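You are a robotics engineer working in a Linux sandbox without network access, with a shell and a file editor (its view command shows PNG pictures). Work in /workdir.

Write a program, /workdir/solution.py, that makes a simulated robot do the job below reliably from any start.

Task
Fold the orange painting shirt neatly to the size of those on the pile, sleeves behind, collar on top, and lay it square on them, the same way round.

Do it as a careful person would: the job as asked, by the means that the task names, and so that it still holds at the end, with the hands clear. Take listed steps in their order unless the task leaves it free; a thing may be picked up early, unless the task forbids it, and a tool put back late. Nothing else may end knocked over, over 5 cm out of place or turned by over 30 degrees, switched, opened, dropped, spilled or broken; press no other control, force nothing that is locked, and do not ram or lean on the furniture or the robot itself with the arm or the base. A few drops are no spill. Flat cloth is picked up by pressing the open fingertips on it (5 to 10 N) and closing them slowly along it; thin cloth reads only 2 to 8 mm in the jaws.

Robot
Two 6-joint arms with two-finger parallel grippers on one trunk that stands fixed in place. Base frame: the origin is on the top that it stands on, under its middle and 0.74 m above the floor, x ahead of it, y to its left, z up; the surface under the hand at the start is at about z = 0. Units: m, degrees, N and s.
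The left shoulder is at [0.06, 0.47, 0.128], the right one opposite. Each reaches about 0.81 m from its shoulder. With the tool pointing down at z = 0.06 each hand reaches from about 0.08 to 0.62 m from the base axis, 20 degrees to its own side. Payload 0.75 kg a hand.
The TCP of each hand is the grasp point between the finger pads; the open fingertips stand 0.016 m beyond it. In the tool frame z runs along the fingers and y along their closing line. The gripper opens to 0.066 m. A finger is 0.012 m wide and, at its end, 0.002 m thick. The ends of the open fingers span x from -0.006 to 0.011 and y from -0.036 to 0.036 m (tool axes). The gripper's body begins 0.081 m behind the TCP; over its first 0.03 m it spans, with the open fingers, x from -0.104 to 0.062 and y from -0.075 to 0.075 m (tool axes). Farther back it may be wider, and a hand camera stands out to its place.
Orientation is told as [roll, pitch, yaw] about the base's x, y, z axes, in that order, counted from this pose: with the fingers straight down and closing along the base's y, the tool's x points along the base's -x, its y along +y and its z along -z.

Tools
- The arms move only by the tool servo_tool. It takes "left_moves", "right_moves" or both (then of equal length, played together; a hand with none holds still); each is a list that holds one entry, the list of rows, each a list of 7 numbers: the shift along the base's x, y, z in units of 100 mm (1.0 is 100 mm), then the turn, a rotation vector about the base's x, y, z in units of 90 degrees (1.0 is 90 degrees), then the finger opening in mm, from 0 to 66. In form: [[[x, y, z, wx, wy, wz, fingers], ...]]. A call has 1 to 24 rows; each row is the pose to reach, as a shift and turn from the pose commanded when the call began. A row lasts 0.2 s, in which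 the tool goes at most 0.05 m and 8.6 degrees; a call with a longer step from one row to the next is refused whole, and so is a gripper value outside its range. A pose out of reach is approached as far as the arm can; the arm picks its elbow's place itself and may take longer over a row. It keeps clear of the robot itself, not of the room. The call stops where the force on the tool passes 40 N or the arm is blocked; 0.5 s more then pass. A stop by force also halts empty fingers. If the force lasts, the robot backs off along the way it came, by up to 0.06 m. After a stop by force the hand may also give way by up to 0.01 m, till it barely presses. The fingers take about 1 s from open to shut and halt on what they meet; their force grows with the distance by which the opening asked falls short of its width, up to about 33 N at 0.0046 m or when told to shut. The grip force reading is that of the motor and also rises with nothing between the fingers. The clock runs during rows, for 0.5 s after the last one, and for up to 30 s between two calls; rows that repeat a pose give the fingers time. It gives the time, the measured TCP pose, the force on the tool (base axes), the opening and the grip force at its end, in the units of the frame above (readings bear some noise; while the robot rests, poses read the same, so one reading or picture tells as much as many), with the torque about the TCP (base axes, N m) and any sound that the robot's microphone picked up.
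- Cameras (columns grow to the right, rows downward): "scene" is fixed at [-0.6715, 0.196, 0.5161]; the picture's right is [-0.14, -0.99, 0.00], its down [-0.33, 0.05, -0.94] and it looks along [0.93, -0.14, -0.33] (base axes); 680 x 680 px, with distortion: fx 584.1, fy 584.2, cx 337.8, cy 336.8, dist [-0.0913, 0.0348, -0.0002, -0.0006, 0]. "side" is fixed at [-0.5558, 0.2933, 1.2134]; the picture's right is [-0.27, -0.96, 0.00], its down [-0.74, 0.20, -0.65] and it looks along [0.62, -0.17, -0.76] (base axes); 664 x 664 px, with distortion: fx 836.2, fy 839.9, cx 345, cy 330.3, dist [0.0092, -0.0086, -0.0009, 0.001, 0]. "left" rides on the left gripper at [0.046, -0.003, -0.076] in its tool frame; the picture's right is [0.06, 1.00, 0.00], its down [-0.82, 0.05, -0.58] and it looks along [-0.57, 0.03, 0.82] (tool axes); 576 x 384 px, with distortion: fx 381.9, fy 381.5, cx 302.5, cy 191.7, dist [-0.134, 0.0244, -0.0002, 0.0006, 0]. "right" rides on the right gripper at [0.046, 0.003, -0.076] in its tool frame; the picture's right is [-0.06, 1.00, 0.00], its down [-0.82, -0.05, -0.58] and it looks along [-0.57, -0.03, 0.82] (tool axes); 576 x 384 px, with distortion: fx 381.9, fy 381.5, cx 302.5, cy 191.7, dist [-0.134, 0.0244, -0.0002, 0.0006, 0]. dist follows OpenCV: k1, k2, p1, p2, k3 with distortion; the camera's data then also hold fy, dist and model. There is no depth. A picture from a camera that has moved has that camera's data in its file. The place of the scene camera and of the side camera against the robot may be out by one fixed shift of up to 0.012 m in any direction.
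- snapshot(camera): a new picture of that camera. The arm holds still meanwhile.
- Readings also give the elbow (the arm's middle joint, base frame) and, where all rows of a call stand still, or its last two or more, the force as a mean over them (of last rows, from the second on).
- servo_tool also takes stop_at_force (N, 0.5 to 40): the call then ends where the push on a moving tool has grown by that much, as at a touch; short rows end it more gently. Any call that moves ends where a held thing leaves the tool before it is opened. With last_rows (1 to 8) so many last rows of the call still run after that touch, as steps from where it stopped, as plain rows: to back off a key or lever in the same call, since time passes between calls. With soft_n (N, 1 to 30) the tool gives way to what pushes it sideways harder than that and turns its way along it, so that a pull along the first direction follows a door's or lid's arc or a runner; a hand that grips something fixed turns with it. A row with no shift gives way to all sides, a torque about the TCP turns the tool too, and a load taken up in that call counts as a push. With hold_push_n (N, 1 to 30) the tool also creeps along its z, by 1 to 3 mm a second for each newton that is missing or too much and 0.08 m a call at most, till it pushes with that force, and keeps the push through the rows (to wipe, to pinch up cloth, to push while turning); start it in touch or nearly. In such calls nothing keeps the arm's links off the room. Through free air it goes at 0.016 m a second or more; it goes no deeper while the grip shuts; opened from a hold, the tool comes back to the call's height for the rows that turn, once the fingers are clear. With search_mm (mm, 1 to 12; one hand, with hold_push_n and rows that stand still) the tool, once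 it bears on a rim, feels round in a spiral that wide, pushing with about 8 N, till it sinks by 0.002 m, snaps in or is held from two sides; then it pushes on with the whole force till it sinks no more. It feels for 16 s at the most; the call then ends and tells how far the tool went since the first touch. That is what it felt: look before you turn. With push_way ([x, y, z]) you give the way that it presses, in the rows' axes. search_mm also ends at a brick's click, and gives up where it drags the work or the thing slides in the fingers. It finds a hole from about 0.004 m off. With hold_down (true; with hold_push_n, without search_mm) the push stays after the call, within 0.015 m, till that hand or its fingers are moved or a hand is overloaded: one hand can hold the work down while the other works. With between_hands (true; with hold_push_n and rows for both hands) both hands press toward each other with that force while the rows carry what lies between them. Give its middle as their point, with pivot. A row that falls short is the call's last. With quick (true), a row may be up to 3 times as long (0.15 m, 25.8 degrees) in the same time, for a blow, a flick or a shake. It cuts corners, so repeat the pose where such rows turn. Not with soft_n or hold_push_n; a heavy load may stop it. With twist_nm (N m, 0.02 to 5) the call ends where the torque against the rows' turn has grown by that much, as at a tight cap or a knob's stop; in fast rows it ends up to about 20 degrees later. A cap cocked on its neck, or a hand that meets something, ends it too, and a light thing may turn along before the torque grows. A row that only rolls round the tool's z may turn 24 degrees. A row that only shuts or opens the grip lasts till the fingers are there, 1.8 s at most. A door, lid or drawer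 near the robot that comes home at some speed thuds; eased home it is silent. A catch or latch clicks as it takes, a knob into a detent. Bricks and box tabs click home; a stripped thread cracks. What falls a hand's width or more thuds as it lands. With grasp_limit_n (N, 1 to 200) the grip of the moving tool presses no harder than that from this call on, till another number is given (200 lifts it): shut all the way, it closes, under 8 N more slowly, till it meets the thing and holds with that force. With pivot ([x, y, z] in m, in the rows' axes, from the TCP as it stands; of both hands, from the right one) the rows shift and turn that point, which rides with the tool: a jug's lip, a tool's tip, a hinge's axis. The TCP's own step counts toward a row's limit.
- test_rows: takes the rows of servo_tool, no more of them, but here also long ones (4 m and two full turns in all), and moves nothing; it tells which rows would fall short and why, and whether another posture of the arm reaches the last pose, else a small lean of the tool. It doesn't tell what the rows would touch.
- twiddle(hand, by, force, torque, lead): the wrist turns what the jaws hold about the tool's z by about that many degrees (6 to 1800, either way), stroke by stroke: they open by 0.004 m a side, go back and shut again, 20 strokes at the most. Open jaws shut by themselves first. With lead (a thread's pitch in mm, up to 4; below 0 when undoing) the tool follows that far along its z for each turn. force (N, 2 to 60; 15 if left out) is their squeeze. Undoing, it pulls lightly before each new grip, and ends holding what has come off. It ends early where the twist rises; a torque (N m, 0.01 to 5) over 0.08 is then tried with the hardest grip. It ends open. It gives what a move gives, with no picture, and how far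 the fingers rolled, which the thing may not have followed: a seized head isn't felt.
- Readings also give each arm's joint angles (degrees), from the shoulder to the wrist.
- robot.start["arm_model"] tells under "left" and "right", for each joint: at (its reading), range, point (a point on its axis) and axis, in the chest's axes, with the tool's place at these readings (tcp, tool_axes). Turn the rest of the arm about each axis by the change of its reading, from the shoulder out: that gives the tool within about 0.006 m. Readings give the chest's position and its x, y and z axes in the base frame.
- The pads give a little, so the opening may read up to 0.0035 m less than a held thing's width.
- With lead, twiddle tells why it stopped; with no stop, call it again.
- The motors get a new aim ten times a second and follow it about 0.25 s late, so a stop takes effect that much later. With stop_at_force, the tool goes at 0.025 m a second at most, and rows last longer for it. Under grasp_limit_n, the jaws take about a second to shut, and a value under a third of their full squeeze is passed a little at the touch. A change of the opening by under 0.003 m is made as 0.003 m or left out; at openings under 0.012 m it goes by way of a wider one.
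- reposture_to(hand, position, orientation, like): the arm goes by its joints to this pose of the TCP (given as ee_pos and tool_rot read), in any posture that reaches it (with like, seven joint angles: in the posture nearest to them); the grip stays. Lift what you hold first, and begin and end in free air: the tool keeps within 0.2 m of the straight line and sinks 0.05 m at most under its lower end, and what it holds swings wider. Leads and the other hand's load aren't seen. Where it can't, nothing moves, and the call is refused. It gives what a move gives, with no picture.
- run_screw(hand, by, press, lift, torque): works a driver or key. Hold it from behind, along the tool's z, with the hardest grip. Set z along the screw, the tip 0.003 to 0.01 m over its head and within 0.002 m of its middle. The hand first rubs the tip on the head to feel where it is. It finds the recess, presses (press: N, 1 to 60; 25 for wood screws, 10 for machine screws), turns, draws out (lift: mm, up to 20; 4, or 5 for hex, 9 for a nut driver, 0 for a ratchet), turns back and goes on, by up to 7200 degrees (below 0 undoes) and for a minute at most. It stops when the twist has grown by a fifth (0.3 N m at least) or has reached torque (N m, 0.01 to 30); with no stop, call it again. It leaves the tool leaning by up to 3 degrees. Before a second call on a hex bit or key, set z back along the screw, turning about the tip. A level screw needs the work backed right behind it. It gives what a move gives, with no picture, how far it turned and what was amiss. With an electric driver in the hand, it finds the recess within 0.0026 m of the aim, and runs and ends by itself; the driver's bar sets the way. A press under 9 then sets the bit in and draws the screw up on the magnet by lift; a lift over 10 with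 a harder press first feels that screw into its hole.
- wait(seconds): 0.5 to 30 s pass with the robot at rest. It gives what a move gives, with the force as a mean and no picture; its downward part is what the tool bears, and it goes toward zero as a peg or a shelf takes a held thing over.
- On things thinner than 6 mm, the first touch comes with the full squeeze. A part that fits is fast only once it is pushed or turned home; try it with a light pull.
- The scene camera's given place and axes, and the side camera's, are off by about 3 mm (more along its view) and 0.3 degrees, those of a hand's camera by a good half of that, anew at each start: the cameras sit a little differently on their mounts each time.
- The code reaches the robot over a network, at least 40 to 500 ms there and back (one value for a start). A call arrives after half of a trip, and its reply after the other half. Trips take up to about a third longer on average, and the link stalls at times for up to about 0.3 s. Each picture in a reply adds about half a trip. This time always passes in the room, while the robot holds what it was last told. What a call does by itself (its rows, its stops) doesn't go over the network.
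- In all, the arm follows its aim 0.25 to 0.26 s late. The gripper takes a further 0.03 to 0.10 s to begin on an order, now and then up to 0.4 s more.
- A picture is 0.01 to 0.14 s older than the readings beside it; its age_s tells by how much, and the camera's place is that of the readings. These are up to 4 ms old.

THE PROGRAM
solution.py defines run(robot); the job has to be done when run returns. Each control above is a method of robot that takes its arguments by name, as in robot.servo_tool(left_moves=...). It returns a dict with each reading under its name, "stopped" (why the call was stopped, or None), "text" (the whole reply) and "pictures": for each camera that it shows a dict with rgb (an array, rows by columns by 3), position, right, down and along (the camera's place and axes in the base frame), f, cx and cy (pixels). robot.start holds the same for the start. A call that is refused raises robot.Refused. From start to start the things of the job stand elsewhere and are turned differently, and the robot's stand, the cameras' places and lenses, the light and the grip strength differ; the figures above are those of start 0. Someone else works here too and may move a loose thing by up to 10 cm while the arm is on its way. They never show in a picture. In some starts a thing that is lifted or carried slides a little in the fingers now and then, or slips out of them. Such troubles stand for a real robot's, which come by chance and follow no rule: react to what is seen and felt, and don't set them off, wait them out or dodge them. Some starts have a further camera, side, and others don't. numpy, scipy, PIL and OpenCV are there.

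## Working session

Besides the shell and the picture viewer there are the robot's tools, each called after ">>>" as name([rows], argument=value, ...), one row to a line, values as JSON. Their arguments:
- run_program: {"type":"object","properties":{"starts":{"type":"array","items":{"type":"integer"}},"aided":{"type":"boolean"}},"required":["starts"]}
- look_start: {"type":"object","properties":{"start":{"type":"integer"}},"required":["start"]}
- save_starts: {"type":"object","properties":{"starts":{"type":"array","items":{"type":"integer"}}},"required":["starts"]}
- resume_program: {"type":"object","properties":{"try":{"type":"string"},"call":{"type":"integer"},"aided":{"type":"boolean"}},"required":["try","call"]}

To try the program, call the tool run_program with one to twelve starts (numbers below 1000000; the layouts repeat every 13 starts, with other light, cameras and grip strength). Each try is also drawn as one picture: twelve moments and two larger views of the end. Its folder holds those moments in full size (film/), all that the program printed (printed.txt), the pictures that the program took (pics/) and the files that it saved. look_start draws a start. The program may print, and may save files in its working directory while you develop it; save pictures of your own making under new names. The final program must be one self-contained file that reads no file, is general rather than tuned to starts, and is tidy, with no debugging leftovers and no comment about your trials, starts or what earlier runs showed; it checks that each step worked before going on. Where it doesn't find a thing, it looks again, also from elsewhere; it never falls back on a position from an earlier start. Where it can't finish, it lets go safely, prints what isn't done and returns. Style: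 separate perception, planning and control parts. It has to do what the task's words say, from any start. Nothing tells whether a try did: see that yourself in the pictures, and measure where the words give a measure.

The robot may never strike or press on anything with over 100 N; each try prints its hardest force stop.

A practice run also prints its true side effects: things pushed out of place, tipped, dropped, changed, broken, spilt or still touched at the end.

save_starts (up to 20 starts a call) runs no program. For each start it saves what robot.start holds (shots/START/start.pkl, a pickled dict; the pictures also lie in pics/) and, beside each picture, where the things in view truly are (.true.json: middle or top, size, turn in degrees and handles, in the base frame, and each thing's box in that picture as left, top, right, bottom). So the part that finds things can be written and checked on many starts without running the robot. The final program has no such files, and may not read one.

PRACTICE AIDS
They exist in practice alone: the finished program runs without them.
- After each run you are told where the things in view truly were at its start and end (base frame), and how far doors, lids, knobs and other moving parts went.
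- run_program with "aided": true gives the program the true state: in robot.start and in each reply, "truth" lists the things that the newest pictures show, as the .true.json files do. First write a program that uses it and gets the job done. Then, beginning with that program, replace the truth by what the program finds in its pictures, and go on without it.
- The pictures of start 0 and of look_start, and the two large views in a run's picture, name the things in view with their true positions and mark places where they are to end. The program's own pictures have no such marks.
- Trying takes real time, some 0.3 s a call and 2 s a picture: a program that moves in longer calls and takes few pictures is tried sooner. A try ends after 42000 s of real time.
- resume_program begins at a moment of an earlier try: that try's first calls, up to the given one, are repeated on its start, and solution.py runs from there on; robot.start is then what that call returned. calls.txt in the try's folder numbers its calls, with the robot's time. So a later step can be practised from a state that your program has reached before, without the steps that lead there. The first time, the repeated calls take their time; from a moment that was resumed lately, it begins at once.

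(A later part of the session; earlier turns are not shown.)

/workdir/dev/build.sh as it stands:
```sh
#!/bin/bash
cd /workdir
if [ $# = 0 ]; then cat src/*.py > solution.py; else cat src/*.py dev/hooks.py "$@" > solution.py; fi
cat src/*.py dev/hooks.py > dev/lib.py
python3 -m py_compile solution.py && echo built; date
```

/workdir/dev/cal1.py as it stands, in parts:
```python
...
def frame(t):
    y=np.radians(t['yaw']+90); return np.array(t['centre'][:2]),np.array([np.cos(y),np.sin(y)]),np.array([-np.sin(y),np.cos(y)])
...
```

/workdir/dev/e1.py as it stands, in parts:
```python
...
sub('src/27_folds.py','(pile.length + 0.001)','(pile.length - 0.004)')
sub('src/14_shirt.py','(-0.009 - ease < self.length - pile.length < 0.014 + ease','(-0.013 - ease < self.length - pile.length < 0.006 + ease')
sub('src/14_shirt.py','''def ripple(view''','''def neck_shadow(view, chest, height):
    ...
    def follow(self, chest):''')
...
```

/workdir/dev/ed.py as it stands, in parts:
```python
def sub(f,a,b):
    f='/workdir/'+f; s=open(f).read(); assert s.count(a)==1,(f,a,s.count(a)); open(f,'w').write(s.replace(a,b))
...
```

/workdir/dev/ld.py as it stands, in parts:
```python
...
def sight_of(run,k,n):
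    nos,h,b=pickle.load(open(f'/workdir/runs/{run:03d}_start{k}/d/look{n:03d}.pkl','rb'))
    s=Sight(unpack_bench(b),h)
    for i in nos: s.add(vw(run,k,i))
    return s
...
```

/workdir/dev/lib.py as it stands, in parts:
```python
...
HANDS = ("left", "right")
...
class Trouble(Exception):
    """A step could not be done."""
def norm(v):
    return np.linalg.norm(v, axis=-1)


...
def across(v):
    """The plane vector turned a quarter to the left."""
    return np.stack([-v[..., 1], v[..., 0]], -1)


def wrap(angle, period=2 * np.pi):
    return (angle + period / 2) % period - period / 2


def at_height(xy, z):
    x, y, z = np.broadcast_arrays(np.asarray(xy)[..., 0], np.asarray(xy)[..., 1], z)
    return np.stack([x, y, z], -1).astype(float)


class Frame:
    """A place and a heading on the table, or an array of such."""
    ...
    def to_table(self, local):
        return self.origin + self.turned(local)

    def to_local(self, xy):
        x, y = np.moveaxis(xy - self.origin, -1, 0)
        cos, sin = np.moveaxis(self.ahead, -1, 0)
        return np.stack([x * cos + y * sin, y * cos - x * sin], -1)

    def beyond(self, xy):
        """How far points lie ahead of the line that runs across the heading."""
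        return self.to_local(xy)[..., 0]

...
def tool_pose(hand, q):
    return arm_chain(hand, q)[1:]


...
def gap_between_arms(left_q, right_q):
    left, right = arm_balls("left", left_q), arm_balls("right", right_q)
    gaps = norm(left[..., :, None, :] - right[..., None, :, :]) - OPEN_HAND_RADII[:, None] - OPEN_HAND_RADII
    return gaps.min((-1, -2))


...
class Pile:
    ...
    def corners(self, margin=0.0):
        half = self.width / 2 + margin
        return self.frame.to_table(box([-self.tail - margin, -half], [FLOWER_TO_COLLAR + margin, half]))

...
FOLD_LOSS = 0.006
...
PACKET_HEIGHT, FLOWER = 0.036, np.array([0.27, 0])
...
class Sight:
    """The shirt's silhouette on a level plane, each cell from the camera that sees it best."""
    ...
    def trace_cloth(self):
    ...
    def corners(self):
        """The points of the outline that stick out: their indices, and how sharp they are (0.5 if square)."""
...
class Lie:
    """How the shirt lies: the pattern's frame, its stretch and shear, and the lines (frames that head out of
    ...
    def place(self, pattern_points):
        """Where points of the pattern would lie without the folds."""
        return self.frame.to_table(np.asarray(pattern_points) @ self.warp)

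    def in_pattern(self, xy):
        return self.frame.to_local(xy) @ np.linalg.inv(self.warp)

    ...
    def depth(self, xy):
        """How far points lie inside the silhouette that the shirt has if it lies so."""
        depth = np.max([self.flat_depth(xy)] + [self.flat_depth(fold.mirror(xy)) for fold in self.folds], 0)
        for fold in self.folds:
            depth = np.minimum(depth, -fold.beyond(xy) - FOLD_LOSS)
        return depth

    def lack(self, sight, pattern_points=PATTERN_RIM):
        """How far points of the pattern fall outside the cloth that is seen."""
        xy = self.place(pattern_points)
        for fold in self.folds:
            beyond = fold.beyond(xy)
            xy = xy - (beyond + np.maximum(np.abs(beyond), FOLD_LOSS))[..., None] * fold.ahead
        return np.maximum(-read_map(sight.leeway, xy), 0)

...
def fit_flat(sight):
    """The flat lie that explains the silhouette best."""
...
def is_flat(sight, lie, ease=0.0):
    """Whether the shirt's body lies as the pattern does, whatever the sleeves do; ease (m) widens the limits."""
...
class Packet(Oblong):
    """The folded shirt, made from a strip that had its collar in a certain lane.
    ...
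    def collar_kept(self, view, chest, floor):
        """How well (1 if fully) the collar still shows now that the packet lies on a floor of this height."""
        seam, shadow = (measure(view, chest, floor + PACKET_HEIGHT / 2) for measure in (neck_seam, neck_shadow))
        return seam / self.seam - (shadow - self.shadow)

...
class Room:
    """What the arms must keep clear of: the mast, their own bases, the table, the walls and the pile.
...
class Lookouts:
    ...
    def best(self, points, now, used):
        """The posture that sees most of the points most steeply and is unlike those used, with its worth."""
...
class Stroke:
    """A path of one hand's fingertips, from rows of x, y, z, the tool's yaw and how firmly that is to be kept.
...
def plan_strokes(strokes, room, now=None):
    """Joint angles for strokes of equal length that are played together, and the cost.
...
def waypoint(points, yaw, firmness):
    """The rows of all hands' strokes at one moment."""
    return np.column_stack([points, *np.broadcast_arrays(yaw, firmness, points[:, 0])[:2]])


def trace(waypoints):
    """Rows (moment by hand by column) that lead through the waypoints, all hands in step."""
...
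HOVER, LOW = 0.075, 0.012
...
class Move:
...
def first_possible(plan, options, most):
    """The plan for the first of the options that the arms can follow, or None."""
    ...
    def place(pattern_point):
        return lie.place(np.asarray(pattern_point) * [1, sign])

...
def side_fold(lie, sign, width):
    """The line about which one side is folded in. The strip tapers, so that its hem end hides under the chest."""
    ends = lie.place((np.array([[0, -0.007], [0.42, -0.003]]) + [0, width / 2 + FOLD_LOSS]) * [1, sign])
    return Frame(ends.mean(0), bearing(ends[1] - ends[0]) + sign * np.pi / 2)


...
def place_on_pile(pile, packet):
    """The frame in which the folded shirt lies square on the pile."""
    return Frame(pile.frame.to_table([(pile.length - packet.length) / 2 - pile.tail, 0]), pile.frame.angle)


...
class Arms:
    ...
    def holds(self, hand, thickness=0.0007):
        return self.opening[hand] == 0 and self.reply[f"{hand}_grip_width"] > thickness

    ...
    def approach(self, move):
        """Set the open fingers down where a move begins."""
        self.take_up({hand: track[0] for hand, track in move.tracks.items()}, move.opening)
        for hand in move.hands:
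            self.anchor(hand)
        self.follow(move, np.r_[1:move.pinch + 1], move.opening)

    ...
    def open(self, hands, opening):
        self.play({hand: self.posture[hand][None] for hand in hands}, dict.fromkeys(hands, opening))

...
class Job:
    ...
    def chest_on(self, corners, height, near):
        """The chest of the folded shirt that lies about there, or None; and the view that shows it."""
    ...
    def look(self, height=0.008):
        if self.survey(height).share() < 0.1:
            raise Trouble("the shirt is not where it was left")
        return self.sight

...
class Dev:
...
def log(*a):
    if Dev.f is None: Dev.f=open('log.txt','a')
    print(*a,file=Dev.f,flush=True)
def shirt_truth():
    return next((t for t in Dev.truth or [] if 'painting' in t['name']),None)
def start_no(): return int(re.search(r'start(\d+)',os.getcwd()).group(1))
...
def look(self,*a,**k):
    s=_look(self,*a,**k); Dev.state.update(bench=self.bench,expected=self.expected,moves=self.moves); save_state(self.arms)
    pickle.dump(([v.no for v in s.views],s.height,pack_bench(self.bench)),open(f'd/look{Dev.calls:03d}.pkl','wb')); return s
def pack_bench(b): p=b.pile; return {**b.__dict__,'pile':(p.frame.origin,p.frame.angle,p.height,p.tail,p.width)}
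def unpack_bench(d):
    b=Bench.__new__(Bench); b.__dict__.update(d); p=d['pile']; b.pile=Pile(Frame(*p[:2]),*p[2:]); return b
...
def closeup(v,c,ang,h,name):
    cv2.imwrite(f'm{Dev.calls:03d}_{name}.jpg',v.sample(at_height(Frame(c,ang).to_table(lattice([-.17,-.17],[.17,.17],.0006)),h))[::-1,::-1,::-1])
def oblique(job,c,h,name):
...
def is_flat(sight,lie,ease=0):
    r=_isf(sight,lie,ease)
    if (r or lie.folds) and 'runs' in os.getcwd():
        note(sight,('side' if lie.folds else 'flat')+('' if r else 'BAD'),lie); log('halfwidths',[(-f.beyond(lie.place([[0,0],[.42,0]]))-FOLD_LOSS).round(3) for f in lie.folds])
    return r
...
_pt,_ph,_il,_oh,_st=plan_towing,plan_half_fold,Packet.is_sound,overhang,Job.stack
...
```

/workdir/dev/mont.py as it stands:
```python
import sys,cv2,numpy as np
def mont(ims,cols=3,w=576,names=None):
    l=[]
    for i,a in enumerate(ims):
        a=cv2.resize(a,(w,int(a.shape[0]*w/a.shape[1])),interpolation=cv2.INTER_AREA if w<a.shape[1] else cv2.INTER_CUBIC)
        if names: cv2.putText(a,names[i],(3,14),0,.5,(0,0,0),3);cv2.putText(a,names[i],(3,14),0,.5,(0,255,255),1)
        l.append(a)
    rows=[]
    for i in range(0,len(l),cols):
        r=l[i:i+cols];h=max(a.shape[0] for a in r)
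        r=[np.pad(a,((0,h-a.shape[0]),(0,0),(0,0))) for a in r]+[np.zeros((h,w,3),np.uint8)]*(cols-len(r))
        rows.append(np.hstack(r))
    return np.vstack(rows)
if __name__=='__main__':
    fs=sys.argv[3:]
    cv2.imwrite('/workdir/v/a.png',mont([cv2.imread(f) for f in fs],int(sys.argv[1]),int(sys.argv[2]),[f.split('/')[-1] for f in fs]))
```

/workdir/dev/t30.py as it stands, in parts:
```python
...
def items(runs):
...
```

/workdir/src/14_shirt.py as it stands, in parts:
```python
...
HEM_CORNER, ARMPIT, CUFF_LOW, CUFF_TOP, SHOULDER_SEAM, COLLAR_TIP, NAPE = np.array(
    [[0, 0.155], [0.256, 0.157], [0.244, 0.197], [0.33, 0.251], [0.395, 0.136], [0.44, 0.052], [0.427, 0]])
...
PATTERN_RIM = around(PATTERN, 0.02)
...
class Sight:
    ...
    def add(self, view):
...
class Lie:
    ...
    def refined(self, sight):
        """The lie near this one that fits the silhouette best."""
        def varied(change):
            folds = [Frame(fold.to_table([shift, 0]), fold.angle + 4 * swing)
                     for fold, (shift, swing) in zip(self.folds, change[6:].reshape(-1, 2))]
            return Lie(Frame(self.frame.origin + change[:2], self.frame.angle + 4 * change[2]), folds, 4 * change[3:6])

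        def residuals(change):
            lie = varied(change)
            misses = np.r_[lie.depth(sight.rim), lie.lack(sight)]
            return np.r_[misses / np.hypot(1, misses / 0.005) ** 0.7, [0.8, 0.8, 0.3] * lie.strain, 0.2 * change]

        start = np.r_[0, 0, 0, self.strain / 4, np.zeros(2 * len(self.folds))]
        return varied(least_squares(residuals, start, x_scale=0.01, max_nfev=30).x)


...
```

View /workdir/v/a.png

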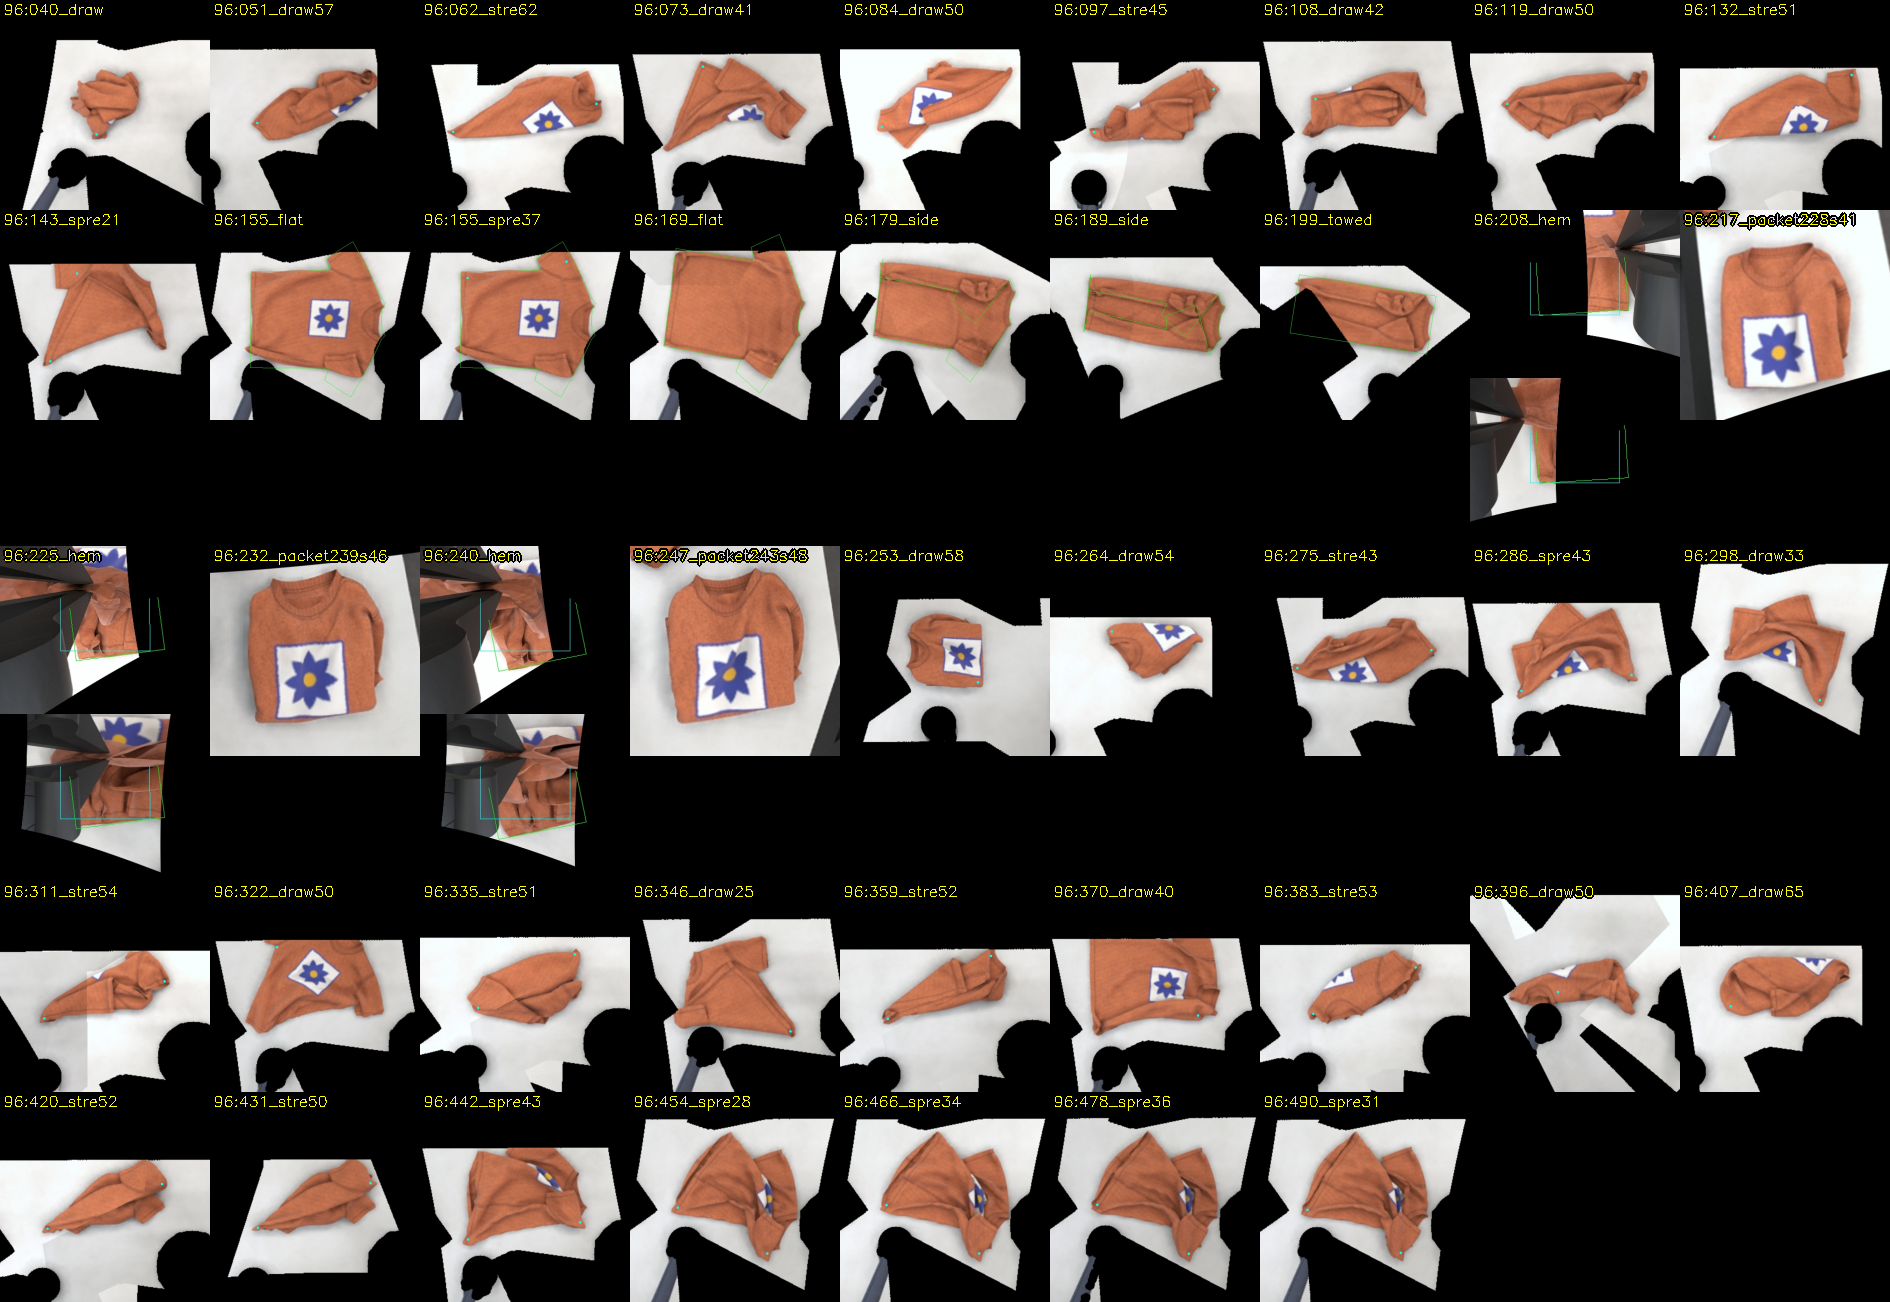

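```bash
cd /workdir/dev; cat ld.py | cut -c1-220; cat > t41.py <<'EOF'
import glob,re,collections,numpy as np
# outcome of consecutive flank lays
rows=[]
for D in sorted(glob.glob('/workdir/runs/02[0-6]_start*/log.txt')):
    seq=[]
    for l in open(D):
        m=re.match(r'STATE (.*) misfit ([\d.]+) lack (\d+) share ([\d.]+) print (\d+)',l)
        if m: seq.append([m[1],float(m[2]),float(m[4]),int(m[5])])
        elif l.startswith('LIE flat'): 
            pass
        elif l.startswith('MOVE side_fold') and seq and seq[-1][0]!='FLAT': seq.append(['FLAT',0,1,0])
        elif l.startswith('held False') and seq and seq[-1][0]!='FLAT': seq.pop()
    run=[]
    for s in seq+[['END',0,0,0]]:
        if s[0].startswith('laid'): run.append(s)
        else:
            if run or s[0]=='FLAT': rows.append((D.split('/')[-2],run,s[0]))
            run=[]
c=collections.defaultdict(collections.Counter)
for n,run,end in rows:
    if end=='END': continue
    k=0
    for i,s in enumerate(run):
        k=k+1 if (s[1]>22 or s[2]<.8) else 0
        nxt='flat' if i+1==len(run) and end=='FLAT' else 'hang' if i+1==len(run) else 'good' if (run[i+1][1]<22 and run[i+1][2]>.8) else 'bad'
        if k: c[k][nxt]+=1
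for k in sorted(c): print(k,dict(c[k]))
L=collections.Counter((len(r)+(e=='FLAT'),e=='FLAT') for n,r,e in rows if e!='END'); print(sorted(L.items()))
H=[]
for D in sorted(glob.glob('/workdir/runs/02[0-6]_start*/log.txt')):
    T=open(D).read()
    for m in re.finditer(r'halfwidths \[array\(\[([\d. ]+),([\d. ]+)\]\)\]\n',T):
        rest=T[m.end():]; nx=re.search(r'^(LETGO.*|STRIP.*)',rest,re.M); h=(float(m[1])+float(m[2]))/2
        w=nx and re.search(r' W ([\d.]+)',nx[1])
        H.append((h,D.split('/')[-2],w[1] if w else nx and nx[1][-28:]))
H.sort(); print(len(H),np.percentile([h[0] for h in H],[5,10,25,50,75,90,95])); print(*[(round(h,3),a,b) for h,a,b in H[:14]+H[-6:]],sep='\n')
EOF
./py t41.py
```

```text
import sys,glob,pickle,os
sys.path.insert(0,'/workdir/dev')
from lib import *
from mont import mont
def ldv(f):
    d=pickle.load(open(f,'rb')); v=View.__new__(View); v.__dict__.update(d); v.rgb=cv2.imdecode(d['rgb'],1); return v
def vw(run,k,n): return ldv(glob.glob(f'/workdir/runs/{run:03d}_start{k}/d/v{n:03d}_*.pkl')[0])
def patch(v,c,ang,w,h,z=.004,s=.001):
    """picture up = heading ang"""
    i,j=np.indices((int(h/s),int(w/s))); u=heading(ang)
    P=np.asarray(c)[:2]+((h/2-i*s)[...,None])*u+((w/2-j*s)[...,None])*across(u)
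    return v.sample(at_height(P,z))[...,::-1].copy()
def grid(a,step=50):
    a=a.copy(); a[::step,::3]=(0,255,255); a[::3,::step]=(0,255,255); return a
def sight_of(run,k,n):
    nos,h,b=pickle.load(open(f'/workdir/runs/{run:03d}_start{k}/d/look{n:03d}.pkl','rb'))
    s=Sight(unpack_bench(b),h)
    for i in nos: s.add(vw(run,k,i))
    return s
def looks(run):
    import re
    return sorted((int(re.search(r'start(\d+)',f).group(1)),int(re.search(r'look(\d+)',f).group(1))) for f in glob.glob(f'/workdir/runs/{run:03d}_start*/d/look*.pkl'))
def cached(run):
    """(k,n,sight,truth) for all looks"""
    import zlib
    out=[]; os.makedirs('/tmp/c',exist_ok=True)
    for k,n in looks(run):
        f=f'/tmp/c/{run}_{k}_{n}.z'
        if not os.path.exists(f):
            s=sight_of(run,k,n); t=next((t for t in s.views[-1].truth or [] if 'painting' in t['name']),None)
            open(f,'wb').write(zlib.compress(pickle.dumps((s.rgb,s.quality.astype(np.float16),s.height,pack_bench(s.bench),t)),1))
        rgb,q,h,b,t=pickle.loads(zlib.decompress(open(f,'rb').read()))
        s=Sight(unpack_bench(b),h); s.rgb=rgb; s.quality=q.astype(float); s.trace_cloth()
        yield k,n,s,t
1 {'good': 9, 'bad': 6, 'hang': 3}
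2 {'hang': 1, 'bad': 1, 'good': 2}
3 {'hang': 1}
[((1, False), 3), ((1, True), 50), ((2, False), 1), ((2, True), 22), ((3, False), 5), ((3, True), 11), ((4, False), 3), ((4, True), 10), ((5, False), 8), ((5, True), 3), ((6, False), 1)]
96 [0.071375 0.07825  0.0825   0.08625  0.09     0.09425  0.095625]
(0.052, '026_start103', "t folded to the pile's width")
(0.056, '026_start103', ' side did not stay folded in')
(0.066, '021_start64', '0.165')
(0.067, '022_start77', ' side did not stay folded in')
(0.071, '022_start72', ' side did not stay folded in')
(0.072, '026_start109', '0.175')
(0.073, '022_start75', '0.171')
(0.074, '022_start67', '0.177')
(0.078, '020_start42', '0.169')
(0.078, '022_start76', '0.171')
(0.078, '020_start42', '0.169')
(0.079, '021_start56', '0.167')
(0.079, '022_start67', '0.168')
(0.079, '023_start90', '0.181')
(0.096, '026_start109', '0.196')
(0.096, '023_start87', '0.191')
(0.096, '023_start88', '0.197')
(0.097, '023_start87', '0.189')
(0.098, '023_start85', '0.194')
(0.102, '023_start85', '0.196')
```

```bash
cd /workdir/dev; cat > t42.py <<'EOF'
from ld import *
import re
cases=[]
for D in sorted(glob.glob('/workdir/runs/02[0-6]_start*/log.txt')):
    run,k=map(int,re.search(r'(\d+)_start(\d+)',D).groups()); L=open(D).read().split('\n'); last=None; prev=None
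    for i,l in enumerate(L):
        m=re.match(r'#(\d+) view',l)
        if m: last=int(m[1])
        if l.startswith('LIE flat'): prev=last
        if l.startswith('LIE side') and 'folds 1' in l: cases.append((run,k,prev,last))
def lk(run,k,n):
    ns=[int(re.search(r'look(\d+)',f)[1]) for f in glob.glob(f'/workdir/runs/{run:03d}_start{k}/d/look*.pkl')]
    return sight_of(run,k,max(x for x in ns if x<=n))
out=[]
for run,k,a,b in cases:
    try: A,B=lk(run,k,a),lk(run,k,b)
    except Exception as e: continue
    t=next((t for t in B.views[-1].truth or [] if 'painting' in t['name']),None)
    lie=fit_flat(A); sign=-np.sign(lie.frame.ahead[1]); fold=side_fold(lie,sign,A.bench.pile.width)
    B.views=[]; out.append((run,k,b,lie,fold,sign,B.rgb,B.quality.astype(np.float16),B.height,pack_bench(B.bench),t))
import zlib
open('/tmp/side1.z','wb').write(zlib.compress(pickle.dumps(out),1)); print(len(out))
EOF
time ./py t42.py
```

```text
96
real	0m58.345s
user	0m52.053s
sys	0m4.547s
```

```bash
cd /workdir/dev; cat > t43.py <<'EOF'
from ld import *
import zlib
C=pickle.loads(zlib.decompress(open('/tmp/side1.z','rb').read()))
def refined(self,sight,home,w):
    def varied(change):
        folds = [Frame(fold.to_table([shift, 0]), fold.angle + 4 * swing) for fold, (shift, swing) in zip(self.folds, change[6:].reshape(-1, 2))]
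        return Lie(Frame(self.frame.origin + change[:2], self.frame.angle + 4 * change[2]), folds, 4 * change[3:6])
    def hw(l): return l.folds[0].beyond(l.place([[0,0],[.42,0]]))
    def residuals(change):
        lie = varied(change)
        misses = np.r_[lie.depth(sight.rim), lie.lack(sight)]
        return np.r_[misses / np.hypot(1, misses / 0.005) ** 0.7, [0.8, 0.8, 0.3] * lie.strain, 0.2 * change, w*(hw(lie)-hw(home))]
    start = np.r_[0, 0, 0, self.strain / 4, np.zeros(2 * len(self.folds))]
    return varied(least_squares(residuals, start, x_scale=0.01, max_nfev=30).x)
R=[]
for run,k,n,lie,fold,sign,rgb,q,h,b,t in C:
    s=Sight(unpack_bench(b),h); s.rgb=rgb; s.quality=q.astype(float); s.trace_cloth()
    home=Lie(lie.frame,[fold],lie.strain); row=[run,k,n]
    for w in (0,.6,1.2):
        l=refined(refined(home,s,home,w),s,home,w)
        row+=[1e3*(-l.folds[0].beyond(l.place([[.21,0]]))[0]-FOLD_LOSS),1e3*sign*l.in_pattern(np.array(t['neck'][:2]))[1],is_flat(s,l,.007)]
    R.append(row)
R=np.array(R,float); R=R[np.argsort(R[:,3])]
print(np.round(np.r_[R[:12],R[-3:]]).astype(int)); print(R[:,3:].mean(0).round(2),R[:,3:].std(0).round(1))
EOF
time ./py t43.py
```

```text
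[[ 26 103 443  52 -36   0  57 -33   1  70 -19   1]
 [ 26 103 415  56 -40   0  59 -37   0  75 -11   1]
 [ 21  64 308  65 -17   1  68 -13   1  71 -11   1]
 [ 22  77 111  67 -56   1  74 -30   1  78 -21   1]
 [ 22  72 115  71 -16   1  72 -14   1  75 -10   1]
 [ 26 109 369  71 -20   0  75 -11   1  79  -5   1]
 [ 22  75 251  73   8   1  73   8   1  75   8   1]
 [ 22  67 273  75  -4   1  75  -4   1  76  -3   1]
 [ 22  76 125  78   0   1  79   0   1  81  -1   1]
 [ 21  56 139  79  -4   1  79  -4   1  80  -2   1]
 [ 23  90 157  79 -27   1  80 -23   1  82 -18   1]
 [ 20  42 115  79  -1   1  79  -1   1  80   0   1]
 [ 23  87 475  96   1   1  96   1   1  95   0   1]
 [ 23  85 139  98  -5   1  97  -5   1  96  -5   1]
 [ 23  85 429 102   2   1 101   2   1  99   1   1]]
[85.47 -1.23  0.96 85.85 -0.53  0.98 86.58  0.3   0.99] [ 7.9 10.6  0.2  7.1  8.8  0.1  5.4  7.   0.1]
real	0m37.563s
user	0m34.835s
sys	0m1.428s
```

```bash
cd /workdir/dev; sed -i 's/for w in (0,.6,1.2):/for w in (1.5,2.2,3.5):/; s/l=refined(refined(home,s,home,w),s,home,w)/l=refined(home,s,home,w); l=refined(l,s,l,w)/' t43.py; ./py t43.py
```

```text
[[ 26 103 443  67 -19   1  76 -11   1  80  -8   1]
 [ 21  64 308  68 -13   1  71 -10   1  77  -6   1]
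 [ 26 103 415  73 -12   1  77  -8   1  80  -4   1]
 [ 22  72 115  73 -12   1  77  -6   1  81  -3   1]
 [ 22  75 251  74   7   1  76   7   1  80   8   1]
 [ 22  67 273  75  -4   1  76  -3   1  78  -1   1]
 [ 22  77 111  76 -25   1  81 -17   1  85 -10   1]
 [ 26 109 369  77  -7   1  81  -2   1  84   1   1]
 [ 21  56 139  79  -4   1  80  -2   1  82   0   1]
 [ 20  42 115  79  -1   1  80   0   1  82   1   1]
 [ 22  76 125  79  -1   1  81  -1   1  84  -1   1]
 [ 22  67 121  79  -8   1  80  -7   1  81  -6   1]
 [ 23  87 475  96   1   1  95   0   1  93  -1   1]
 [ 23  85 139  97  -5   1  96  -5   1  95  -6   1]
 [ 23  85 429 101   2   1  98   1   1  96   0   1]]
[86.22 -0.04  0.99 86.75  0.52  0.99 87.48  1.14  0.99] [6.  7.3 0.1 5.  6.6 0.1 3.7 6.5 0.1]
```

```bash
cd /workdir/dev; cat > e2.py <<'EOF'
from ed import *
sub('src/14_shirt.py','''        """The lie near this one that fits the silhouette best."""
''','''        """The lie near this one that fits the silhouette best; its folds keep close to their places in the cloth."""
        def creases(lie):
            return np.ravel([fold.beyond(lie.place([[0, 0], NAPE])) for fold in lie.folds])

''')
sub('src/14_shirt.py','''            return np.r_[misses / np.hypot(1, misses / 0.005) ** 0.7, [0.8, 0.8, 0.3] * lie.strain, 0.2 * change]
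''','''            return np.r_[misses / np.hypot(1, misses / 0.005) ** 0.7, [0.8, 0.8, 0.3] * lie.strain, 0.2 * change,
                         2 * (creases(lie) - creases(self))]
''')
EOF
./py e2.py; ./build.sh; cat > t44.py <<'EOF'
from ld import *
import re,zlib
def crit(sight,lie):
    lanes, lack = np.abs(PATTERN_RIM[:, 1]), lie.lack(sight)
    body, excess = lack[lanes < ARMPIT[1] + 0.003], np.maximum(-lie.depth(sight.rim), 0)
    return np.array([(body.mean() + excess.mean()-.004)*2, (max(body.max(), excess.max())-.03)/2, lack[lanes<.11].max()-.015, (-lie.strain[:2].sum()-.065)/5])*1e3
out=[]
for D in sorted(glob.glob('/workdir/runs/02[0-6]_start*/log.txt')):
    run,k=map(int,re.search(r'(\d+)_start(\d+)',D).groups()); L=open(D).read().split('\n'); last=None; seen=set()
    for i,l in enumerate(L):
        m=re.match(r'#(\d+) view',l)
        if m: last=int(m[1])
        m=re.match(r'(STATE .*|LIE flat) misfit ([\d.]+) .*print (\d+)',l)
        if m and float(m[2])<13 and int(m[3])<120 and last not in seen:
            seen.add(last); nx=next((x for x in L[i:] if x.startswith('MOVE')),'')
            res='rej'
            if 'side_fold' in nx:
                e=next((x for x in L[i:] if x.startswith(('LETGO','STACKED'))),'?'); res='OK' if e.startswith('STACKED') else e[25:70]
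            try: s=sight_of(run,k,last)
            except Exception: continue
            lie=fit_flat(s); out.append((run,k,last,crit(s,lie),res))
pickle.dump(out,open('/tmp/flat.pkl','wb'))
EOF
./py t44.py; python3 - <<'EOF'
import pickle,numpy as np
O=pickle.load(open('/tmp/flat.pkl','rb')); O.sort(key=lambda o:o[3].max())
for lo,hi in ((-9,-3),(-3,-2),(-2,-1),(-1,0),(0,2),(2,4),(4,7),(7,99)):
    S=[o for o in O if lo<=o[3].max()<hi]; print(lo,hi,len(S),'rej',sum(o[4]=='rej' for o in S),'OK',sum(o[4]=='OK' for o in S),'which',np.bincount([o[3].argmax() for o in S],minlength=4),[o[4][-18:] for o in S if o[4] not in('OK','rej')])
EOF
```

```text
built
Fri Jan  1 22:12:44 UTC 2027
-9 -3 57 rej 7 OK 19 which [53  1  0  3] ['rt (it fell short)', 'square on the pile', 'ed like the others', 'ed like the others', 'square on the pile', 'rt (it fell short)', 'out of the fingers', 'ed like the others', '', 'ed like the others', 'not stay folded in', 'square on the pile', 'hest is not smooth', 'ed like the others', 'ed like the others', 'ed like the others', 'square on the pile', 'ed like the others', '', 'ed like the others', 'hest is not smooth', 'ped in row 4 (righ', 'rt (it fell short)', 'rt (it fell short)', 'ed like the others', '', 'square on the pile', 'ed like the others', 'ed like the others', 'ed like the others', 'square on the pile']
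-3 -2 15 rej 1 OK 4 which [15  0  0  0] ['hest is not smooth', 'rt (it fell short)', 'square on the pile', '', 't show on the pile', 'out of the fingers', 'ot follow the path', 'ed like the others', 'not stay folded in', 'ot follow the path']
-2 -1 12 rej 2 OK 5 which [10  1  1  0] [' where it was left', '', 'ed like the others', ' hold on the cloth', 'square on the pile']
-1 0 11 rej 3 OK 5 which [9 0 1 1] ['square on the pile', 'not stay folded in', '']
0 2 32 rej 25 OK 3 which [16  2 12  2] ['ed like the others', 'ed like the others', 'ed like the others', 'rt (it fell short)']
2 4 25 rej 19 OK 0 which [10  4  9  2] ['not stay folded in', "o the pile's width", 'not stay folded in', 'ed like the others', 'square on the pile', 'not stay folded in']
4 7 19 rej 19 OK 0 which [ 6  3 10  0] []
7 99 32 rej 32 OK 0 which [ 3  1 28  0] []
```

```bash
cd /workdir/dev; cat > x9.py <<'EOF'
LIMIT=9500
STARTS=[98,99,100,101,104,107,108,200,201,202,207,213]
class Smoothing:
    def __init__(self, room, hands, frame, signs, station, height, toe, lanes):
        stages = [(lanes[0], HOVER), (lanes[0], 0), *[(lane, 0) for lane in np.linspace(*lanes,5)], (lanes[1], HOVER)]
        rows = trace([waypoint(at_height(frame.to_table(np.outer(signs, [0, lane]) + [station, 0]), height + rise), frame.angle + np.pi / 2, 3) for lane, rise in stages])
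        self.hands, self.opening, self.pinch, self.rows = hands, 56.0, len(rows) - 1, rows
        strokes = {hand: Stroke(hand, rows[:, i], self.opening, self.pinch, -toe * signs[i] * across(frame.ahead)) for i, hand in enumerate(hands)}
        self.tracks, self.cost = plan_strokes(strokes, room)
def plan_smoothing(bench, room, frame, station, rise, lanes=(.035,.085)):
    signs = np.sign(bench.side * frame.ahead[0]) * np.array([1, -1])
    return first_possible(lambda toe,d: Smoothing(room, [bench.folder, bench.stacker], frame, signs, station, bench.pile.height + rise, toe, (lanes[0]+d,lanes[1])), [(0.4,0),(0.55,0),(.4,.012),(.55,.012)], 4)
def measure(self,tag):
    pile=self.bench.pile; packet=Dev.packet
    chest,view=self.chest_on(pile.corners(), pile.height + PACKET_HEIGHT, pile.frame.origin)
    if chest is None: log('IRON',tag,'no chest'); return False
    packet.follow(chest); t=shirt_truth(); T=place_on_pile(pile,packet); ext=None
    if t:
        C=T.to_local(np.array(t['corners'])[:,:2]); C=C[np.argsort(C[:,0])]; ext=(np.r_[C[:2,0].mean(),C[2:,0].mean(),np.sort(C[:2,1]),np.sort(C[2:,1]),T.to_local(np.array(t['neck'][:2]))]*1e3).round().astype(int)
    log('IRON',tag,f'#{Dev.calls}','z',t and round((t['top_z']-.042)*1e3),'rip',round(_rp(view,chest,pile.height+PACKET_HEIGHT),2),'kept',round(packet.collar_kept(view,chest,pile.height),2),'over',round(_oh(view,pile)*1e3),'ext',ext,'flower',(T.to_local(chest.origin)*1e3).round(),round(np.degrees(wrap(chest.angle-T.angle)),1))
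    closeup(view,pile.corners().mean(0),pile.frame.angle,pile.height+.02,'iron'+tag); return True
def iron(self):
    if not measure(self,'0'): return
    Dev.n=getattr(Dev,'n',STARTS.index(start_no()) if start_no() in STARTS else 0)+1
    for station,rise in ([(.055,.013),(.14,.013)],[(.055,.006),(.14,.006)],[(.055,.019),(.055,.008)])[Dev.n%3]:
        m=plan_smoothing(self.bench,self.arms.room,Dev.packet.frame,station,rise)
        if m is None: log('IRON noplan',station); continue
        log('IRONPLAN',round(m.cost,2),[np.degrees(np.arccos(-tool_pose(h,t[3])[1][2,2])).round() for h,t in m.tracks.items()])
        self.arms.approach(m)
        if not measure(self,f'{station*1e3:.0f}h{rise*1e3:.0f}'): break
_stack=Job.stack
def stack(self,*a):
    try: _stack(self,*a)
    except Trouble as e:
        if self.stacked and not any(self.arms.holds(h) for h in HANDS):
            log('REJECTED',e)
            with contextlib.suppress(Trouble):
                iron(self); oblique(self,self.bench.pile.corners().mean(0),self.bench.pile.height+.02,'obBAD')
        raise
    pile=self.bench.pile; log('STACKED',self.moves,shirt_truth())
    try: iron(self); oblique(self,pile.corners().mean(0),pile.height+.02,'ob')
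    except Trouble as e: log('dev trouble',e)
    if time.time()-Dev.t0<LIMIT-3500 and 'fake' not in os.getcwd(): self.moves=0; raise Trouble('again')
Job.stack=stack
_ns=neck_seam
def neck_seam(*a): r=_ns(*a); log('SEAM',round(r,3)); return r
_rp=ripple
def ripple(*a): r=_rp(*a); log('RIPPLE',round(r,2)); return r
_ck=Packet.collar_kept
def ck(*a): r=_ck(*a); log('KEPT',round(r,2)); return r
Packet.collar_kept=ck
EOF
python3 -c "print([s%13 for s in [98,99,100,101,104,107,108,200,201,202,207,213]])"; cat fake.py | cut -c1-240 | head -90
```

```text
[7, 8, 9, 10, 0, 3, 4, 5, 6, 7, 12, 5]
"""kinematic stand-in for the robot with painted pictures and scripted cloth, to catch crashes before a run"""
import sys,os,pickle,json,numpy as np,shutil,cv2,glob,time
from scipy.spatial.transform import Rotation as Ro
k=int(sys.argv[1]); st=pickle.load(open(f'/workdir/shots/{k}/start.pkl','rb')); T=[t for f in glob.glob(f'/workdir/shots/{k}/pics/*.true.json')+glob.glob(f'/workdir/shots/{k+13}/pics/*.true.json') for t in json.load(open(f))['things']]
d=f'/tmp/runs/fake_start{k}'; shutil.rmtree(d,ignore_errors=True); os.makedirs(d); os.chdir(d)
sys.path.insert(0,'/workdir'); import solution as S
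from solution import Frame,box,heading,norm,at_height
p=max([t for t in T if 'folded' in t['name']],key=lambda t:t['centre'][2]); a=np.radians(p['yaw']+90); PILE=Frame(np.array(p['centre'][:2])-.0645*heading(a),a)
heap=np.array([t for t in T if 'painting' in t['name']][0]['centre'][:2]); side=-np.sign(p['centre'][1])
front={1:.6,7:.59,2:.455,5:.4,6:.47,11:.46,12:.4}.get(k%13,.645)
def fill(im,P,c): cv2.fillPoly(im,[np.int32((S.to_cells(P)[:,::-1]*2+.5)*8)],c,cv2.LINE_AA,3)
OR=(190,95,55,255)
def flower(im,f,cut=-.056):
    fill(im,f.to_table(box([cut,-.06],[.056,.06])),(225,220,205,255)); t=np.arange(16)*np.pi/8
    fill(im,f.to_table(heading(t)*np.tile([.047,.027],8)[:,None]),(80,85,158,255)); fill(im,f.to_table(heading(t)*.011),(230,170,40,255))
base=np.full((980,1320,4),(195,195,185,255),np.uint8)
fill(base,box([front,-1],[1,1]),(150,143,140,255) if side>0 else (60,58,55,255)); fill(base,box([-1,-1],[front-.7,1]),(150,143,140,255) if side<0 else (60,58,55,255))
top=np.zeros_like(base); fill(top,PILE.to_table(box([-.04,-.092],[.173,.092])),OR); flower(top,PILE,-.04)
class W: last=None; im=None; frame=None; folds=[]; n=0; h=.036
def world():
    m=getattr(S.Dev,'last',None); now=getattr(S.Dev,'now',None)
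    if now is not None and now.hem is not None and R.mid:
        im=base.copy(); fill(im,Frame(now.hem.to_table([.012,.02]),now.hem.angle-.06).to_table(box([0,-.085],[.25,.085])),OR); return im
    if W.im is not None and m is W.last: return W.im
    W.last=m; W.im=im=base.copy()
    def paint(lie): im[cv2.resize((lie.depth(S.MAP_XY)>0).astype(np.uint8),None,fx=2,fy=2)>0]=OR
    if m is None: t=np.arange(9)*.7; fill(im,heap+heading(t+k)*np.array([.13,.09,.1,.08,.11,.09,.1,.11,.08])[:,None],OR)
    elif m.name=='drawing_out':
        o=m.outcome; f=Frame((o[1]+o[2])/2,S.bearing(o[1]-o[0])); fill(im,f.to_table([[.01,0],[-.15,.07],[-.38,.06],[-.46,0],[-.36,-.07],[-.15,-.07]]),OR)
    elif m.name=='stretching':
        A,B=m.waypoints[-1][:,:2]; n=S.unit((A+B)/2-m.outcome.mean(0)); sg=np.sign(S.across(A-B)@n)
        n=sg*S.unit(S.across(A-B)); h,c=S.HEM_CORNER*[1,-sg],S.CUFF_TOP*[1,sg]; ang=S.bearing(A-B)-S.bearing(c-h); paint(S.Lie(Frame(Frame(B,ang).to_table(-h),ang),[Frame(A+.006*n,S.bearing(n))]))
    elif m.name=='spreading':
        o=m.outcome; W.frame=Frame((o[0]+o[-1])/2,S.bearing(o[8]-(o[0]+o[-1])/2)); W.folds=[]; paint(S.Lie(W.frame)); W.n+=1
        if W.n==1: flower(im,Frame(W.frame.to_table([.267,0]),W.frame.angle))
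    elif m.name=='side_fold':
        sg=np.sign(W.frame.to_local(m.waypoints[0][0,:2])[1]); W.folds.append(S.side_fold(S.Lie(W.frame),sg,.19)); paint(S.Lie(W.frame,W.folds))
    elif m.name=='towing':
        sh=(m.waypoints[-1]-m.waypoints[0])[0,:2]; im[cv2.resize((S.Lie(W.frame,W.folds).depth(S.MAP_XY-sh)>0).astype(np.uint8),None,fx=2,fy=2)>0]=OR
    elif m.name[:4] in('half','refo'):
        if m.name[0]=='h': o=m.outcome; W.f=Frame((o[1]+o[2])/2,S.bearing(o[0]-o[1]))
        d=.064 if m.name[0]=='r' else .09; f=Frame(W.f.to_table([.056,0]),W.f.angle); fill(im,f.to_table([[-d,-.094],[.14,-.094],[.17,-.052],[.157,0],[.17,.052],[.14,.094],[-d,.094]]),OR); flower(im,f)
    else: W.h=.07; print(k,'carried',S.Dev.calls); raise S.TimeUp()
    return im
RAYS={}
def render(p):
    key=p['rgb'].shape
    if key not in RAYS:
        px=np.stack(np.meshgrid(np.arange(key[1]),np.arange(key[0])),-1).reshape(-1,1,2).astype(np.float32)
        u=cv2.undistortPoints(px,np.array([[p['f'],0,p['cx']],[0,p['fy'],p['cy']],[0,0,1]]),np.array(p['dist'],float)); RAYS[key]=at_height(u.reshape(*key[:2],2),1)
    r=RAYS[key]@np.array([p['right'],p['down'],p['along']]); c=np.array(p['position']); w=world()
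    def at(im,z): return cv2.remap(im,np.float32(S.to_cells(c+r*((z-c[2])/np.minimum(r[...,2:],-1e-3)))[...,::-1]*2+.5),None,cv2.INTER_LINEAR,borderMode=cv2.BORDER_REPLICATE)
    a,b=at(w,.002),at(top,W.h); return np.where(b[...,3:]>250,b[...,:3],a[...,:3])
class R:
    start=st; Refused=ValueError; t=0; mid=False
    P={h:np.array(st[h+'_ee_pos']) for h in S.HANDS}; A={h:Ro.from_euler('xyz',st[h+'_tool_rot'],degrees=True).as_matrix()@S.TOOL_DOWN for h in S.HANDS}
    P0=dict(P);A0=dict(A);last={k:v for k,v in st.items() if k!='pictures'}; rng=np.random.default_rng(k)
    def servo_tool(s,**k):
        o=dict(s.last); o['stopped']=None; cut=None
        shut=[h for h in S.HANDS if h+'_moves' in k and k[h+'_moves'][0][0][6]==0 and o[h+'_grip_width']>0]
        if shut and s.rng.random()<float(os.environ.get('SLIP',0)): cut=1+s.rng.integers(sum(r[6]==0 for r in k[shut[0]+'_moves'][0]))
        for h in S.HANDS:
            if h+'_moves' in k:
                r=np.array(k[h+'_moves'][0]);n=len(r);assert n<=24 and np.isfinite(r).all() and 0<=r[:,6].min() and r[:,6].max()<=66
                z=np.vstack([np.zeros(7),r]); f=3 if k.get('quick') else 1; Q=Ro.from_rotvec(z[:,3:6]*np.pi/2)
                assert norm(np.diff(z[:,:3],axis=0)).max()<=.5*f and (Q[1:]*Q[:-1].inv()).magnitude().max()<np.radians(8.6*f)
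                r=r[:cut]; s.P[h]=s.P[h]+r[-1,:3]/10; s.A[h]=Ro.from_rotvec(r[-1,3:6]*np.pi/2).as_matrix()@s.A[h]
                q=S.joints_for(h,s.P[h],s.A[h])[0]
                o[h+'_ee_pos']=s.P[h];o[h+'_tool_rot']=Ro.from_matrix(s.A[h]@S.TOOL_DOWN).as_euler('xyz',degrees=True);o[h+'_grip_width']=max(r[-1,6]/1e3,.006)
        if cut: o['stopped']='slip'; o[shut[s.rng.integers(len(shut))]+'_grip_width']=0.
        R.mid=all(k[h+'_moves'][0][-1][6]==0 for h in S.HANDS if h+'_moves' in k)
        s.t+=n*.2+.8;o['clock']=s.t;s.last=o;return o
    def reposture_to(s,hand,position,**k): s.P[hand]=np.array(position); s.last={**s.last,hand+'_ee_pos':s.P[hand]}; return s.last
    def snapshot(s,camera):
        p=dict(st['pictures'][camera]);s.t+=.2
        if camera in s.P:
            M=s.A[camera]@s.A0[camera].T;p['position']=s.P[camera]+M@(p['position']-s.P0[camera])
            for a in('right','down','along'):p[a]=M@p[a]
            p['rgb']=render(p)
        return {'pictures':{camera:p}}
S.LIMIT=int(os.environ.get('LIMIT',70))
S.sag=lambda hand,q: 0*q
t=time.time(); S.run(R()); print(k,'ok',round(time.time()-t))
```

```bash
cd /workdir/dev; sed -i 's/^STARTS=.*/STARTS=[98,99,100,101,104,107,108,200,201,206,207,210]/' x9.py; cat > t45.py <<'EOF'
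from ld import *
import lib,re
src=open('x9.py').read(); exec(src[src.index('class Smoothing'):src.index('def measure')],lib.__dict__)
for run,k in [(26,k) for k in (91,92,93,94,95,96,97,102,103)]+[(23,k) for k in (85,86,87,88)]:
    f=sorted(glob.glob(f'/workdir/runs/{run:03d}_start{k}/d/look*.pkl'))[-1]; b=unpack_bench(pickle.load(open(f,'rb'))[2]); room=Room(*b.walls,b.pile)
    fr=Frame(b.pile.frame.to_table([-b.pile.tail,0]),b.pile.frame.angle); o=[]
    for st in (.055,.14):
        m=lib.plan_smoothing(b,room,fr,st,.01)
        o.append(m and (round(m.cost,2),round(float(norm(m.rows[0,0,:2]-m.rows[0,1,:2])),3),[int(np.degrees(np.arccos(-tool_pose(h,t[3])[1][2,2]))) for h,t in m.tracks.items()],[int(1e3*56e-3*abs(tool_pose(h,t[3])[1][2,1])) for h,t in m.tracks.items()],round(float(gap_between_arms(m.tracks['left'],m.tracks['right']).min()),3)))
    print(k%13,b.folder,b.pile.frame.origin.round(2),round(np.degrees(fr.angle)),o)
EOF
./py t45.py 2>&1 | sed 's/np.float64//g'; rm -f log.txt
```

```text
0 left [ 0.18 -0.16] 7 [((0.19), 0.07, [36, 46], [0, 0], 0.031), ((0.19), 0.07, [36, 46], [0, 0], 0.031)]
1 left [ 0.07 -0.25] -9 [((8.38), 0.07, [36, 23], [0, 13], 0.013), ((3.66), 0.07, [36, 18], [0, 9], 0.013)]
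2 right [0.27 0.23] 168 [((0.18), 0.07, [36, 46], [0, 0], 0.031), ((0.38), 0.07, [36, 31], [0, 0], 0.023)]
3 left [ 0.23 -0.33] 27 [((0.52), 0.07, [66, 27], [0, 0], 0.036), ((0.2), 0.07, [56, 32], [0, 0], 0.034)]
4 left [ 0.22 -0.21] -27 [((0.45), 0.07, [37, 36], [0, 0], 0.019), ((1.88), 0.07, [67, 31], [6, 0], 0.034)]
5 right [0.2  0.29] -145 [((2.35), 0.07, [68, 15], [6, 0], 0.024), ((0.89), 0.07, [37, 14], [0, 0], 0.013)]
6 right [0.29 0.26] -177 [((0.18), 0.07, [46, 41], [0, 0], 0.034), ((0.59), 0.07, [36, 39], [0, 0], 0.024)]
11 right [0.22 0.21] 173 [((0.18), 0.07, [36, 46], [0, 0], 0.031), ((0.58), 0.07, [36, 36], [0, 0], 0.015)]
12 right [0.16 0.25] -150 [((1.66), 0.07, [42, 26], [0, 5], 0.01), ((0.49), 0.07, [36, 39], [0, 0], 0.024)]
7 left [ 0.13 -0.25] 8 [((1.31), 0.07, [36, 35], [0, 3], 0.015), ((0.18), 0.07, [36, 46], [0, 0], 0.031)]
8 left [ 0.22 -0.29] 12 [((0.16), 0.07, [46, 41], [0, 0], 0.034), ((0.16), 0.07, [51, 36], [0, 0], 0.034)]
9 left [ 0.21 -0.28] -18 [((0.55), 0.07, [56, 22], [0, 0], 0.025), ((3.61), 0.07, [65, 32], [10, 0], 0.035)]
10 left [ 0.15 -0.29] 29 [((0.67), 0.07, [46, 26], [0, 0], 0.025), ((0.18), 0.07, [36, 46], [0, 0], 0.031)]
```

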